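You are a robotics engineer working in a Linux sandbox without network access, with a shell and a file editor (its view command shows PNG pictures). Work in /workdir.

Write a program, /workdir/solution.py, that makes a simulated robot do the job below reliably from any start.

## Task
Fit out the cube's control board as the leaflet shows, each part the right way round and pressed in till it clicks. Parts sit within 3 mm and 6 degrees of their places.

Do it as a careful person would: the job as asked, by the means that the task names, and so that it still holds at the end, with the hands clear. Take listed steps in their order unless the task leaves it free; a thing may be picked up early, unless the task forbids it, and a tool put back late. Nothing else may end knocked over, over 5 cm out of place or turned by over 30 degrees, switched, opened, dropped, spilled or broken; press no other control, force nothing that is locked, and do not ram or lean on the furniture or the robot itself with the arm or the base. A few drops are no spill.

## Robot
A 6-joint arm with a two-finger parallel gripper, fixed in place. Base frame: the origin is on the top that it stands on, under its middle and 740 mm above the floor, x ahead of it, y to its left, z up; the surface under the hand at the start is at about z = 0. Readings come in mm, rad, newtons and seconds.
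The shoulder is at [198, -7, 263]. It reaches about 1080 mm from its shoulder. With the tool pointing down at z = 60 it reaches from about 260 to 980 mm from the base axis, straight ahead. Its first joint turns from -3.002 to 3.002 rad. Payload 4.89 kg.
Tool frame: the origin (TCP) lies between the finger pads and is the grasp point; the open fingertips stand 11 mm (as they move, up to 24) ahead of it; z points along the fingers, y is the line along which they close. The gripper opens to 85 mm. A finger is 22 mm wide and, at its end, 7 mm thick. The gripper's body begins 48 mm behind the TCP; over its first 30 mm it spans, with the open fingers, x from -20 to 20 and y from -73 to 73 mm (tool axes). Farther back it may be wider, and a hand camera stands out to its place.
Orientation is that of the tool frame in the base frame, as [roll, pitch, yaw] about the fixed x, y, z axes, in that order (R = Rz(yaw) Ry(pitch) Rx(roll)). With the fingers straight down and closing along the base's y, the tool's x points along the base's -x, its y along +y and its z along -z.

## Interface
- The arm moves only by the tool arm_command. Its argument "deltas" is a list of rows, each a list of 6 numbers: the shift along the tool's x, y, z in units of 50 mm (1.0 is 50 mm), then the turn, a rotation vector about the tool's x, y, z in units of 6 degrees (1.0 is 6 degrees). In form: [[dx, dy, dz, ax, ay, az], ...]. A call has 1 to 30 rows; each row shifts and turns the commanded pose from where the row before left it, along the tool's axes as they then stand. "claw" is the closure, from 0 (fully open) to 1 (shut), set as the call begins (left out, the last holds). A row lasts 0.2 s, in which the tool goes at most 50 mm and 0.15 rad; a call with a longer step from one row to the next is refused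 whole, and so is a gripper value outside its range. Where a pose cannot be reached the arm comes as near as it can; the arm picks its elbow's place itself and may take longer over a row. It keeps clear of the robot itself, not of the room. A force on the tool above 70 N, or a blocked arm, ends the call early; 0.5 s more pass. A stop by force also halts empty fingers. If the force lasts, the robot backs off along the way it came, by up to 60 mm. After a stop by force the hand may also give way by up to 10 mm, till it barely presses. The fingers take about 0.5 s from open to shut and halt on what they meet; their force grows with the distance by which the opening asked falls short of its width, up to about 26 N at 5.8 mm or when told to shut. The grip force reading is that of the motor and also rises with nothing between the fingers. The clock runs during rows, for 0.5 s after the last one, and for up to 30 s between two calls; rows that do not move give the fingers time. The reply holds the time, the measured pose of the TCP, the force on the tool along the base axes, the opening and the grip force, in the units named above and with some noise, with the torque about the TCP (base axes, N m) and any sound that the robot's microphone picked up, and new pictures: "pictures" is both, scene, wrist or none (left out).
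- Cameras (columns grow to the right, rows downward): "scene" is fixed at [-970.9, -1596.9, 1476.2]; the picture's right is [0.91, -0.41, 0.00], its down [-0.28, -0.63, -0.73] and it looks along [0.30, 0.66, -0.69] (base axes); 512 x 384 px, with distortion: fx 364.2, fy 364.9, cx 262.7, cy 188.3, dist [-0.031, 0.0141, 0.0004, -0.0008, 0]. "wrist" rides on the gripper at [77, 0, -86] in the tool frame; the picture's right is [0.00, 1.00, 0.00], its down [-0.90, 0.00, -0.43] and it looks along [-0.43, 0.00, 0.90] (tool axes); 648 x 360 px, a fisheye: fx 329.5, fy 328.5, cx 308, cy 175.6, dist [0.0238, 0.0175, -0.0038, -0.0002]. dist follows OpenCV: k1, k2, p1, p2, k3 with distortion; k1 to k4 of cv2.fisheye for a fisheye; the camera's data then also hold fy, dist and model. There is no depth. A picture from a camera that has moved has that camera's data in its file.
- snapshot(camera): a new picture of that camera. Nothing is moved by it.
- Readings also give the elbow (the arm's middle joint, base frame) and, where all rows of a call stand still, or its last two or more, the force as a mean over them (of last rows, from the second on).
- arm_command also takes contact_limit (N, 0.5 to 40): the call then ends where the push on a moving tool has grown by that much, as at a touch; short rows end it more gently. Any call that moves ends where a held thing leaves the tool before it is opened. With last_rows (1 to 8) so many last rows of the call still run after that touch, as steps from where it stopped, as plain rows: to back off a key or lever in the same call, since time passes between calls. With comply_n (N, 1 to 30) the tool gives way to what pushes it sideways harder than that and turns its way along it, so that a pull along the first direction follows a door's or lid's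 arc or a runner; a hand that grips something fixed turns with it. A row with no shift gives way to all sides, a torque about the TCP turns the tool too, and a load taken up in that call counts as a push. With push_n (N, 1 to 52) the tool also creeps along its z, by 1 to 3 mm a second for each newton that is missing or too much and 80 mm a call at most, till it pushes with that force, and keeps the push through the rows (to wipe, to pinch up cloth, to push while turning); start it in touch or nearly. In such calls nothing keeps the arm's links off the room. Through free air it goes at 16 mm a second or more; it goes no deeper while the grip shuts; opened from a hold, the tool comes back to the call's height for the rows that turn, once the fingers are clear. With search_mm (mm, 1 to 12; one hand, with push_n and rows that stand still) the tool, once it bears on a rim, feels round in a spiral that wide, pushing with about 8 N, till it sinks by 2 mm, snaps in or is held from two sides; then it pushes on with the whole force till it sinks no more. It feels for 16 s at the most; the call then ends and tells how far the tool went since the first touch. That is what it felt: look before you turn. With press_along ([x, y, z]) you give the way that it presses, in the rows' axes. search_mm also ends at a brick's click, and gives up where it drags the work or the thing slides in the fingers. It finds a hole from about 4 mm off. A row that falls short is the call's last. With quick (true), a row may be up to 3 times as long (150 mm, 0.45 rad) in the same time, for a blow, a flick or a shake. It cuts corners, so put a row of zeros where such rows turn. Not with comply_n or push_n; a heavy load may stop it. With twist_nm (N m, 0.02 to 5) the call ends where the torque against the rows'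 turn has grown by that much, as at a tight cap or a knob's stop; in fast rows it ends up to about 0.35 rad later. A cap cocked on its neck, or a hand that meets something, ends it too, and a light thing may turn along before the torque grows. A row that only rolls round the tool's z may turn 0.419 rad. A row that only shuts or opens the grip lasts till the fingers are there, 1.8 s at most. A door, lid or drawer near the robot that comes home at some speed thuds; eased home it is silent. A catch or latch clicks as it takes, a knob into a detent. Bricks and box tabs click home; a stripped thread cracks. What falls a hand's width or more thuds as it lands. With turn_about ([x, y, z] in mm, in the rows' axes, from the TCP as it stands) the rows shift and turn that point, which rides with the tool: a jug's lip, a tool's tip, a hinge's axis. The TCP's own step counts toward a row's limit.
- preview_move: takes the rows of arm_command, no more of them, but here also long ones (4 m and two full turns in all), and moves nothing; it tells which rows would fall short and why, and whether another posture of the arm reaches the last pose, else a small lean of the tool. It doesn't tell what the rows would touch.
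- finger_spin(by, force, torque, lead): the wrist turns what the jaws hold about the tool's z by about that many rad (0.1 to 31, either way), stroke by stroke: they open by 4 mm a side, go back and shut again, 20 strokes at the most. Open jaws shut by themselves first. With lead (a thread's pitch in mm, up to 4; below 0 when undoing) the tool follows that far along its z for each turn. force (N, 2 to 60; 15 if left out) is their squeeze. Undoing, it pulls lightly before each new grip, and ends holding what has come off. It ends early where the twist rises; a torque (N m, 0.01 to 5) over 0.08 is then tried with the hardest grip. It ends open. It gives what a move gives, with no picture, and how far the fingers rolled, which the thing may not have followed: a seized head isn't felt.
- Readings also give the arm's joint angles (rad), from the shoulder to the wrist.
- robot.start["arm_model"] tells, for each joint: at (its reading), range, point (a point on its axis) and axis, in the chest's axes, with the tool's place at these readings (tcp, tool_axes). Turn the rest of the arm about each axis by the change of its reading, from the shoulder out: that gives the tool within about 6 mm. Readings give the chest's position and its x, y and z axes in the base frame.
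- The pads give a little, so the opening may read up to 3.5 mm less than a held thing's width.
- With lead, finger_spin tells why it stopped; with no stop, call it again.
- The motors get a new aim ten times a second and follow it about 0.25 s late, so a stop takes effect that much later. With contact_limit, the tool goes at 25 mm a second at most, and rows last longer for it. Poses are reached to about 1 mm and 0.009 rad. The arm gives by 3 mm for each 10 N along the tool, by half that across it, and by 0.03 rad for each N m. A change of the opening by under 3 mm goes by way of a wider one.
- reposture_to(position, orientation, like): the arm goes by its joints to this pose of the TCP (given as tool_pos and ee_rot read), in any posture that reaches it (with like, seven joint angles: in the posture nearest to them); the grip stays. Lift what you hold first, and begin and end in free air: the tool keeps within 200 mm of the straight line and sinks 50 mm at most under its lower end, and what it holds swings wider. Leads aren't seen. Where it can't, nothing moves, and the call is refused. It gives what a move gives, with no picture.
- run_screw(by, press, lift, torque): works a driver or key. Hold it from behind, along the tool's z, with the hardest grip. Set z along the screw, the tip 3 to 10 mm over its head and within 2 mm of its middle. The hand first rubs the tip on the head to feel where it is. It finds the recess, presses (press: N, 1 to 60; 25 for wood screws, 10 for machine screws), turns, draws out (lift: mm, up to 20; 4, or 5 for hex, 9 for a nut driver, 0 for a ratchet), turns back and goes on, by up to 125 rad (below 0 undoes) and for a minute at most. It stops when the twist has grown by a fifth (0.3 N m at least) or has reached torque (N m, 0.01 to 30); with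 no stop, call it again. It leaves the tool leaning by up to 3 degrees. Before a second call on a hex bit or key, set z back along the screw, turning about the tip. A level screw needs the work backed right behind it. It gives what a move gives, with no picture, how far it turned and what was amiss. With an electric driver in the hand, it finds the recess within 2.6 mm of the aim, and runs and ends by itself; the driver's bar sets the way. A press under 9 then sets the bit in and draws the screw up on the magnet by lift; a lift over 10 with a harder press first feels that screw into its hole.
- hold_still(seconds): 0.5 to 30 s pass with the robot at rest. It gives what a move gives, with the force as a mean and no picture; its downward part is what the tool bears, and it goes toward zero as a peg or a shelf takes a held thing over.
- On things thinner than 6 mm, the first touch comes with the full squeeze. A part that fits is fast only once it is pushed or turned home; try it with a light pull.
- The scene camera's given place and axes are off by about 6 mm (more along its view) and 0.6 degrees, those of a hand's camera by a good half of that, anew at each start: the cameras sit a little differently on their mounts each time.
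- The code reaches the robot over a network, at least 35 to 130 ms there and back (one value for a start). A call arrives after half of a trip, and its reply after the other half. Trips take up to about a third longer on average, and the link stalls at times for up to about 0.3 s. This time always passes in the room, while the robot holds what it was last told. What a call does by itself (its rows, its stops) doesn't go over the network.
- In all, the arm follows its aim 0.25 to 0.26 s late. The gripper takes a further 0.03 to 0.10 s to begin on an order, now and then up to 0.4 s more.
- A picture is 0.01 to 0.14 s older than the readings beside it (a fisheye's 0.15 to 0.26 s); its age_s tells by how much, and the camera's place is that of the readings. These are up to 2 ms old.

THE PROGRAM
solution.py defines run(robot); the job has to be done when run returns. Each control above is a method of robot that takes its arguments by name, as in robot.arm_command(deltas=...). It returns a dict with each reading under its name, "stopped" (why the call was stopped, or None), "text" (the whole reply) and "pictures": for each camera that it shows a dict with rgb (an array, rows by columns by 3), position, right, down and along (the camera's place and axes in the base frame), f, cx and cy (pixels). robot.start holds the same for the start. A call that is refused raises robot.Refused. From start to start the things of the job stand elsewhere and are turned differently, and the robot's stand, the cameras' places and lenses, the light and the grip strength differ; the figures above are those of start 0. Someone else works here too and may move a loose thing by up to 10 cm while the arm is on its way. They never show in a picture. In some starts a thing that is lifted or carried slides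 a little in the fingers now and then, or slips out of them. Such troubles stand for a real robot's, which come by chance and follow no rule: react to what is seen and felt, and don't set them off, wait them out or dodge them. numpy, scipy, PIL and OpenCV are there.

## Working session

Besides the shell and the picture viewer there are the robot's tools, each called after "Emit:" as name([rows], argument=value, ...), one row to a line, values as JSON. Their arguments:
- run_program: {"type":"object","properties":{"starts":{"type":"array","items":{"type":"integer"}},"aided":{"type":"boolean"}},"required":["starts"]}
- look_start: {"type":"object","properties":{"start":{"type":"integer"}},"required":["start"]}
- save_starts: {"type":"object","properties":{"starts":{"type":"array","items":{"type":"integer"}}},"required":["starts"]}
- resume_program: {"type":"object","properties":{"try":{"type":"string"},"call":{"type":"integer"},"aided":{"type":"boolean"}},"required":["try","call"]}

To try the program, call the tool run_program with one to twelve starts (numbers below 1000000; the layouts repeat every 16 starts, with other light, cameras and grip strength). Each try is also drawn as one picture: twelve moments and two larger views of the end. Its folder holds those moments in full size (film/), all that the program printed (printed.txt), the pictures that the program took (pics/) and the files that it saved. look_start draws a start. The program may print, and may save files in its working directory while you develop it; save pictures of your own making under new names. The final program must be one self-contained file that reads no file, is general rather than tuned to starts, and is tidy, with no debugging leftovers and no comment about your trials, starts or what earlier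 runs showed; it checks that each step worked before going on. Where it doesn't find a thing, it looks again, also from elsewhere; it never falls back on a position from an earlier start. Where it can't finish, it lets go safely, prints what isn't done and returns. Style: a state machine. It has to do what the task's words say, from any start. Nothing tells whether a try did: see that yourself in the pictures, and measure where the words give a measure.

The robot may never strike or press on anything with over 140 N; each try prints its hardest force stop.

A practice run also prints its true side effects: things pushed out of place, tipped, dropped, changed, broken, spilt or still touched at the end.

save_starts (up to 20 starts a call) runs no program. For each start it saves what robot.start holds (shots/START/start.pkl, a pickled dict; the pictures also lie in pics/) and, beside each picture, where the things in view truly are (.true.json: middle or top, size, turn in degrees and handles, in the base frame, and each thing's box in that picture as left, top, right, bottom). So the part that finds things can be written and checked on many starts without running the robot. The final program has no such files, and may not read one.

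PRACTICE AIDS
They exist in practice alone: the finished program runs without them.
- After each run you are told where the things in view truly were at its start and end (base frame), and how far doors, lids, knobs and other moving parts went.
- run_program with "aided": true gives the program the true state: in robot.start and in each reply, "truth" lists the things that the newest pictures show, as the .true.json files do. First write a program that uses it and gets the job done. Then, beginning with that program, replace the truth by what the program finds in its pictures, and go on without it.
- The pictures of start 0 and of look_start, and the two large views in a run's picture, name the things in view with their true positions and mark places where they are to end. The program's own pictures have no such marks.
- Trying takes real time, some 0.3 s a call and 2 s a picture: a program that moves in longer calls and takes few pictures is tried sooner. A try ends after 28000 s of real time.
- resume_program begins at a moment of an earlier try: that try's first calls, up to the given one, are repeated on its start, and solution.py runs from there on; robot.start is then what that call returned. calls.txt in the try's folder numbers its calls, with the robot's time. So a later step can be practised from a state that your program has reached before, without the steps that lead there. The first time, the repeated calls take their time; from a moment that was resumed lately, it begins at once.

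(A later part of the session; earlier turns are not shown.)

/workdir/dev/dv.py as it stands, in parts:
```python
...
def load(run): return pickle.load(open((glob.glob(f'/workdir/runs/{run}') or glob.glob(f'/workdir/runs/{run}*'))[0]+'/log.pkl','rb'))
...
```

```bash
cd /workdir; df -h . | tail -1; ls runs/005_start0/pics | head -4; python - <<'E'
import pickle
seen=set()
for r in ('005_start0','013_start4','009_start3','011_start0','011_start6','006_start0'):
    try: L=pickle.load(open(f'runs/{r}/log.pkl','rb'))
    except Exception as e: print(r,e); continue
    for o in L:
        for k,v in o.items():
            if k in('stopped','heard') or k not in seen and isinstance(v,str) and k!='text':
                if (k,str(v)[:25]) not in seen: print(r,k,repr(v)[:230])
                seen.add((k,str(v)[:25]))
            seen.add(k)
E
grep -n -i "search\|push" runs/005_start0/calls.txt runs/013_start4/calls.txt | cut -c1-200 | head; grep -i "search\|srch\|push\|press" runs/005_start0/printed.txt | cut -c1-330 | head -12
```

```text
/dev/vda        252G  1.8G   80G   3% /
000_scene.json
000_scene.png
000_wrist.json
000_wrist.png
005_start0 stopped None
005_start0 stopped "stopped in row 19: the force on the tool changed by as much as was asked; the commanded pose now lies on the row's line, as far along as the tool got"
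005_start0 stopped in row 19 "the force on the tool changed by as much as was asked; the commanded pose now lies on the row's line, as far along as the tool got"
005_start0 stopped "stopped in row 11: the force on the tool changed by as much as was asked; the commanded pose now lies on the row's line, as far along as the tool got"
005_start0 stopped in row 11 "the force on the tool changed by as much as was asked; the commanded pose now lies on the row's line, as far along as the tool got"
005_start0 stopped "stopped in row 9: the force on the tool changed by as much as was asked; the commanded pose now lies on the row's line, as far along as the tool got"
005_start0 stopped in row 9 "the force on the tool changed by as much as was asked; the commanded pose now lies on the row's line, as far along as the tool got"
005_start0 stopped "stopped in row 8: the force on the tool changed by as much as was asked; the commanded pose now lies on the row's line, as far along as the tool got"
005_start0 stopped in row 8 "the force on the tool changed by as much as was asked; the commanded pose now lies on the row's line, as far along as the tool got"
005_start0 stopped "stopped in row 7: the force on the tool changed by as much as was asked; the commanded pose now lies on the row's line, as far along as the tool got"
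005_start0 stopped in row 7 "the force on the tool changed by as much as was asked; the commanded pose now lies on the row's line, as far along as the tool got"
005_start0 out of reach, approached as far as the arm can "row 1 (row 1: the arm would meet the robot's body; short by 9.0 mm and 0.0 rad)"
005_start0 stopped "stopped in row 10: the force on the tool changed by as much as was asked; the commanded pose now lies on the row's line, as far along as the tool got"
005_start0 stopped in row 10 "the force on the tool changed by as much as was asked; the commanded pose now lies on the row's line, as far along as the tool got"
005_start0 stopped "stopped in row 6: the force on the tool changed by as much as was asked; the commanded pose now lies on the row's line, as far along as the tool got"
005_start0 stopped in row 6 "the force on the tool changed by as much as was asked; the commanded pose now lies on the row's line, as far along as the tool got"
005_start0 heard 'snap'
005_start0 stopped "stopped in row 13: the force on the tool changed by as much as was asked; the commanded pose now lies on the row's line, as far along as the tool got"
005_start0 stopped in row 13 "the force on the tool changed by as much as was asked; the commanded pose now lies on the row's line, as far along as the tool got"
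005_start0 heard 'pop'
005_start0 stopped "stopped in row 16: the force on the tool changed by as much as was asked; the commanded pose now lies on the row's line, as far along as the tool got"
005_start0 stopped in row 16 "the force on the tool changed by as much as was asked; the commanded pose now lies on the row's line, as far along as the tool got"
013_start4 [Errno 2] No such file or directory: 'runs/013_start4/log.pkl'
009_start3 [Errno 2] No such file or directory: 'runs/009_start3/log.pkl'
011_start0 [Errno 2] No such file or directory: 'runs/011_start0/log.pkl'
011_start6 [Errno 2] No such file or directory: 'runs/011_start6/log.pkl'
006_start0 [Errno 2] No such file or directory: 'runs/006_start0/log.pkl'
62 push 83.3 [310.7, -501.8, 48.4] [ 1.7968e+02 -6.0000e-02 -4.0000e-01] F [-0.07, 0.64, 4.13] T [0.06, 0.1, -0.01] w 0.0 21.1  
63 push 84.5 [310.7, -501.8, 48.3] [ 1.7962e+02 -1.1000e-01 -4.0000e-01] F [-0.29, 1.87, 7.96] T [0.08, 0.07, 0.01] w 0.0 15.7  
64 push 85.7 [310.7, -501.8, 48.3] [ 1.7962e+02 -1.1000e-01 -4.0000e-01] F [-0.68, 2.73, 10.41] T [0.1, 0.1, 0.0] w 0.0 15.7  
65 push 86.9 [310.9, -501.7, 47.8] [ 1.7962e+02 -1.1000e-01 -2.9000e-01] F [-0.95, 4.14, 14.35] T [0.13, 0.06, 0.1] w 0.0 15.7  
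66 push 88.2 [310.9, -501.7, 47.8] [ 1.7962e+02 -1.1000e-01 -2.9000e-01] F [-1.72, 5.63, 18.25] T [0.12, 0.03, 0.1] w 0.0 15.9  
67 push 89.4 [310.9, -501.6, 47.8] [ 1.7962e+02 -1.7000e-01 -2.3000e-01] F [-1.9, 6.04, 20.82] T [0.15, 0.11, 0.03] w 0.0 15.8  
68 push 90.6 [310.9, -501.6, 47.7] [ 1.7951e+02 -1.7000e-01 -2.3000e-01] F [-2.12, 7.64, 25.35] T [0.12, 0.05, 0.09] w 0.0 15.5  
69 push 91.8 [310.9, -501.6, 47.6] [ 1.7962e+02 -1.7000e-01 -2.3000e-01] F [-2.51, 8.78, 28.59] T [0.15, 0.04, 0.11] w 0.0 16.1  
70 push 93.0 [310.9, -501.5, 47.6] [ 1.7951e+02 -1.7000e-01 -2.3000e-01] F [-2.65, 9.49, 31.49] T [0.17, 0.03, 0.1] w 0.0 16.0  
71 push 94.3 [310.9, -501.7, 47.5] [ 1.7951e+02 -1.7000e-01 -2.3000e-01] F [-2.95, 10.35, 35.75] T [0.2, 0.07, 0.14] w 0.0 15.9  
84 push 117.4 [291.0, -404.7, 50.7] [ 179.91   -0.23 -179.79] F [2.88, -0.12, 2.1] T [0.0, -0.04, 0.03] w 28.0 25.1  
85 push 118.6 [291.4, -404.4, 48.4] [ 179.79   -0.23 -179.91] F [3.33, -0.58, 0.62] T [0.0, -0.05, 0.0] w 28.0 25.4  
```

```bash
cd /workdir; sed -n '78,150p' runs/005_start0/printed.txt | sed -E 's/\[ *-?[0-9.e+]+ +-?[0-9.e+-]+ +-?[0-9.e+-]+ *\] F/F/; s/T \[[^]]*\] //; s/stopped in row ([0-9]+).*got/STOP\1/' | cut -c1-120 | head -75
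```

```text
79 grip 110.1 [284.0, -265.3, 28.1] F [0.19, -0.01, -0.11] w 28.0 25.8  
80 t 112.7 aim [ 291.7 -404.    78. ] err [0.1 0.1 0.4] F [-0.1, -0.4, -0.3] None
81 above (291.7, -404, 56) 113.5 [291.9, -403.9, 56.5] F [-0.5, 0.7, -0.8] w 28.0 25.7  
82 fine 114.3 [291.1, -404.2, 54.4] F [-0.5, 0.2, 0.4] w 28.0 25.8  
83 touch 116.2 [291.1, -404.8, 50.8] F [0.6, 0.0, -0.3] w 28.0 25.3 STOP6"]
84 push 117.4 [291.0, -404.7, 50.7] F [2.88, -0.12, 2.1] w 28.0 25.1  
85 push 118.6 [291.4, -404.4, 48.4] F [3.33, -0.58, 0.62] w 28.0 25.4  
86 push 119.8 [291.7, -404.1, 46.8] F [0.88, 0.79, 2.09] w 28.0 26.1  
87 push 121.0 [291.5, -404.0, 46.6] F [2.2, 0.34, 5.32] w 28.0 26.0  
88 push 122.2 [291.6, -404.0, 46.6] F [-1.0, 3.57, 11.01] w 28.0 25.1  
89 push 123.4 [291.6, -403.9, 46.6] F [-1.41, 4.55, 14.01] w 28.0 26.4  
90 push 124.6 [291.5, -404.0, 46.5] F [-0.45, 8.6, 20.47] w 28.0 25.5  
91 push 125.8 [291.5, -404.0, 46.5] F [-1.04, 9.2, 23.13] w 28.0 25.3  
92 push 127.0 [291.6, -404.0, 46.4] F [-0.71, 10.4, 26.19] w 28.0 26.0  
93 push 128.2 [291.4, -404.4, 46.1] F [-1.62, 11.59, 31.23] w 28.0 25.4  
94 push 129.4 [291.5, -404.1, 42.4] F [2.27, 7.96, 24.45] w 28.0 25.7  ['heard: snap']
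95 push 130.6 [291.2, -404.2, 41.0] F [2.12, 7.42, 24.55] w 27.8 25.5  
96 push 131.8 [291.4, -404.2, 40.4] F [-0.7, 9.57, 27.75] w 27.8 25.9  
97 push 133.1 [291.4, -404.2, 40.3] F [-0.88, 10.24, 29.54] w 27.8 25.9  
98 ease 134.2 [291.4, -404.2, 40.3] F [2.79, 0.73, 8.44] w 27.8 26.3  
99 open 136.3 [291.4, -404.2, 40.3] F [-0.15, -0.24, 0.27] w 36.1 0.2  
100 up 137.5 [290.6, -403.7, 76.9] F [0.4, -0.3, -0.2] w 36.1 0.2  
[{'name': 'control board', 'centre': [300.0, -480.0, 19.0], 'size': [304.0, 184.0, 38.0], 'yaw': -90.0, 'tilt': 0, 'foot
101 t 141.1 aim [ 158.6 -713.    80. ] err [ 1.3 -1.1  0.6] F [0.1, 0.1, 0.0] None
102 green down 142.3 [158.7, -712.9, 33.8] F [0.3, -0.2, 0.3] w 33.2 0.1  
103 fine 143.1 [158.6, -712.8, 34.0] F [-0.6, -0.7, -0.5] w 33.2 0.1  
104 grip 144.3 [158.6, -712.8, 34.0] F [-0.17, 0.09, 0.3] w 16.8 26.1  
105 t 149.9 aim [ 366.3 -404.    84. ] err [-0.7 -0.9  0.6] F [0.1, 0.2, -0.4] None
106 above (366.3, -404, 62) 150.7 [366.4, -403.4, 61.6] F [0.5, 0.1, -0.4] w 16.8 25.8  
107 fine 151.5 [366.1, -404.5, 62.8] F [0.6, -0.6, 0.0] w 16.8 25.8  
108 touch 154.8 [367.2, -403.8, 50.8] F [0.1, 1.4, -1.1] w 16.8 25.6 STOP13"]
109 push 156.0 [367.2, -403.9, 50.8] F [1.05, 3.98, 2.97] w 16.8 25.7  
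110 push 157.2 [367.2, -403.9, 50.8] F [0.64, 4.49, 5.95] w 16.8 25.6  
111 push 158.4 [367.2, -403.9, 50.8] F [0.11, 5.87, 10.64] w 16.8 25.5  
112 push 159.6 [367.2, -404.0, 50.8] F [-0.47, 7.47, 14.07] w 16.8 26.0  
113 push 160.8 [367.2, -404.0, 50.8] F [-1.06, 8.35, 19.29] w 16.8 25.7  
114 push 162.0 [367.2, -404.0, 50.7] F [-1.46, 8.96, 22.41] w 16.8 25.4  
115 push 163.2 [367.2, -404.0, 50.7] F [-1.89, 9.38, 25.18] w 16.8 26.1  
116 push 164.4 [367.0, -404.2, 49.2] F [-1.62, 9.84, 25.7] w 16.8 26.0  
117 push 165.6 [367.2, -404.0, 48.6] F [-1.93, 10.49, 28.67] w 16.8 26.5  
118 push 166.8 [367.2, -404.0, 48.5] F [-2.62, 11.44, 33.47] w 16.8 25.3  
119 ease 168.0 [367.2, -404.0, 48.6] F [-0.34, 6.18, 11.59] w 16.8 25.7  
120 open 170.3 [367.3, -404.3, 49.6] F [0.2, 0.13, 0.4] w 25.3 0.0  ['heard: pop']
121 up 171.5 [366.8, -403.9, 85.0] F [0.3, 0.1, 0.2] w 25.3 0.0  
[{'name': 'control board', 'centre': [300.0, -480.0, 19.0], 'size': [304.0, 184.0, 38.0], 'yaw': -90.0, 'tilt': 0, 'foot
123 t 179.5 aim [ 162.  -585.5   80. ] err [ 0.6 -0.5  1.1] F [0.4, -0.5, -0.2] None
124 relay down 180.7 [162.6, -586.3, 35.1] F [-0.2, 0.4, 1.4] w 36.0 0.2  
125 fine 181.5 [162.0, -585.0, 35.5] F [0.2, -0.6, 0.3] w 36.0 0.1  
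126 grip 182.9 [162.0, -585.0, 35.4] F [-0.04, -0.02, 0.22] w 20.0 26.3  
127 t 185.7 aim [ 361.6 -551.8   85. ] err [-2.  -0.1  1.3] F [0.0, -0.8, 0.2] None
128 above (361.6, -551.8, 63) 186.5 [361.5, -551.2, 62.7] F [0.5, -0.6, 0.1] w 20.0 25.8  
129 fine 187.3 [361.6, -551.2, 62.9] F [-0.2, 0.3, -0.3] w 20.0 25.8  
130 touch 189.3 [362.4, -552.1, 58.4] F [-0.3, 0.0, 1.2] w 20.0 26.0 STOP7"]
131 push 190.6 [362.4, -552.1, 58.2] F [-0.51, 0.66, 2.83] w 20.0 26.0  
132 push 191.8 [361.8, -552.0, 57.7] F [-1.54, 1.24, 5.58] w 20.0 25.7  
133 push 192.9 [361.4, -551.8, 56.4] F [-1.42, 0.95, 6.55] w 20.0 25.8  
134 push 194.2 [361.7, -552.0, 55.6] F [-3.21, 3.09, 9.04] w 20.0 25.1  
135 push 195.3 [361.5, -551.9, 55.0] F [-1.42, 2.22, 10.54] w 20.0 26.3  
136 push 196.5 [361.5, -552.1, 53.0] F [-1.79, 2.29, 8.54] w 20.0 25.6  ['heard: snap']
137 push 197.8 [361.6, -551.9, 51.7] F [-3.46, 3.45, 9.08] w 20.0 25.2  
138 push 199.0 [361.6, -552.0, 51.6] F [-4.11, 4.09, 12.28] w 20.0 25.9  
139 push 200.2 [361.6, -552.0, 51.6] F [-4.32, 4.9, 14.91] w 20.0 25.0  
140 push 201.4 [361.6, -552.0, 51.4] F [-4.61, 6.11, 19.41] w 20.0 25.8  
141 push 202.6 [361.5, -551.9, 51.4] F [-2.61, 6.24, 21.02] w 20.0 25.1  
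142 push 203.8 [361.8, -552.3, 50.8] F [-3.08, 7.3, 25.07] w 20.0 25.7  
143 push 205.0 [362.0, -552.2, 49.8] F [-2.78, 7.65, 25.98] w 20.0 25.8  
144 push 206.2 [362.1, -552.0, 48.2] F [-2.76, 7.81, 25.43] w 20.0 25.6  
145 ease 207.4 [362.1, -551.9, 48.2] F [-1.43, 3.11, 9.76] w 20.0 25.9  
146 open 209.1 [362.1, -551.8, 48.4] F [0.01, -0.16, 0.28] w 28.2 0.1  
147 up 210.3 [362.7, -552.1, 84.3] F [-0.6, -0.6, -0.2] w 28.2 0.1  
[{'name': 'control board', 'centre': [300.0, -480.0, 19.0], 'size': [304.0, 184.0, 38.0], 'yaw': -90.0, 'tilt': 0, 'foot
148 t 213.1 aim [ 425.3 -714.8   80. ] err [ 0.   0.  -0.6] F [-0.4, -0.1, -1.0] None
149 knob down 214.3 [425.2, -715.2, 27.3] F [0.2, -0.6, -0.2] w 34.2 0.0  
```

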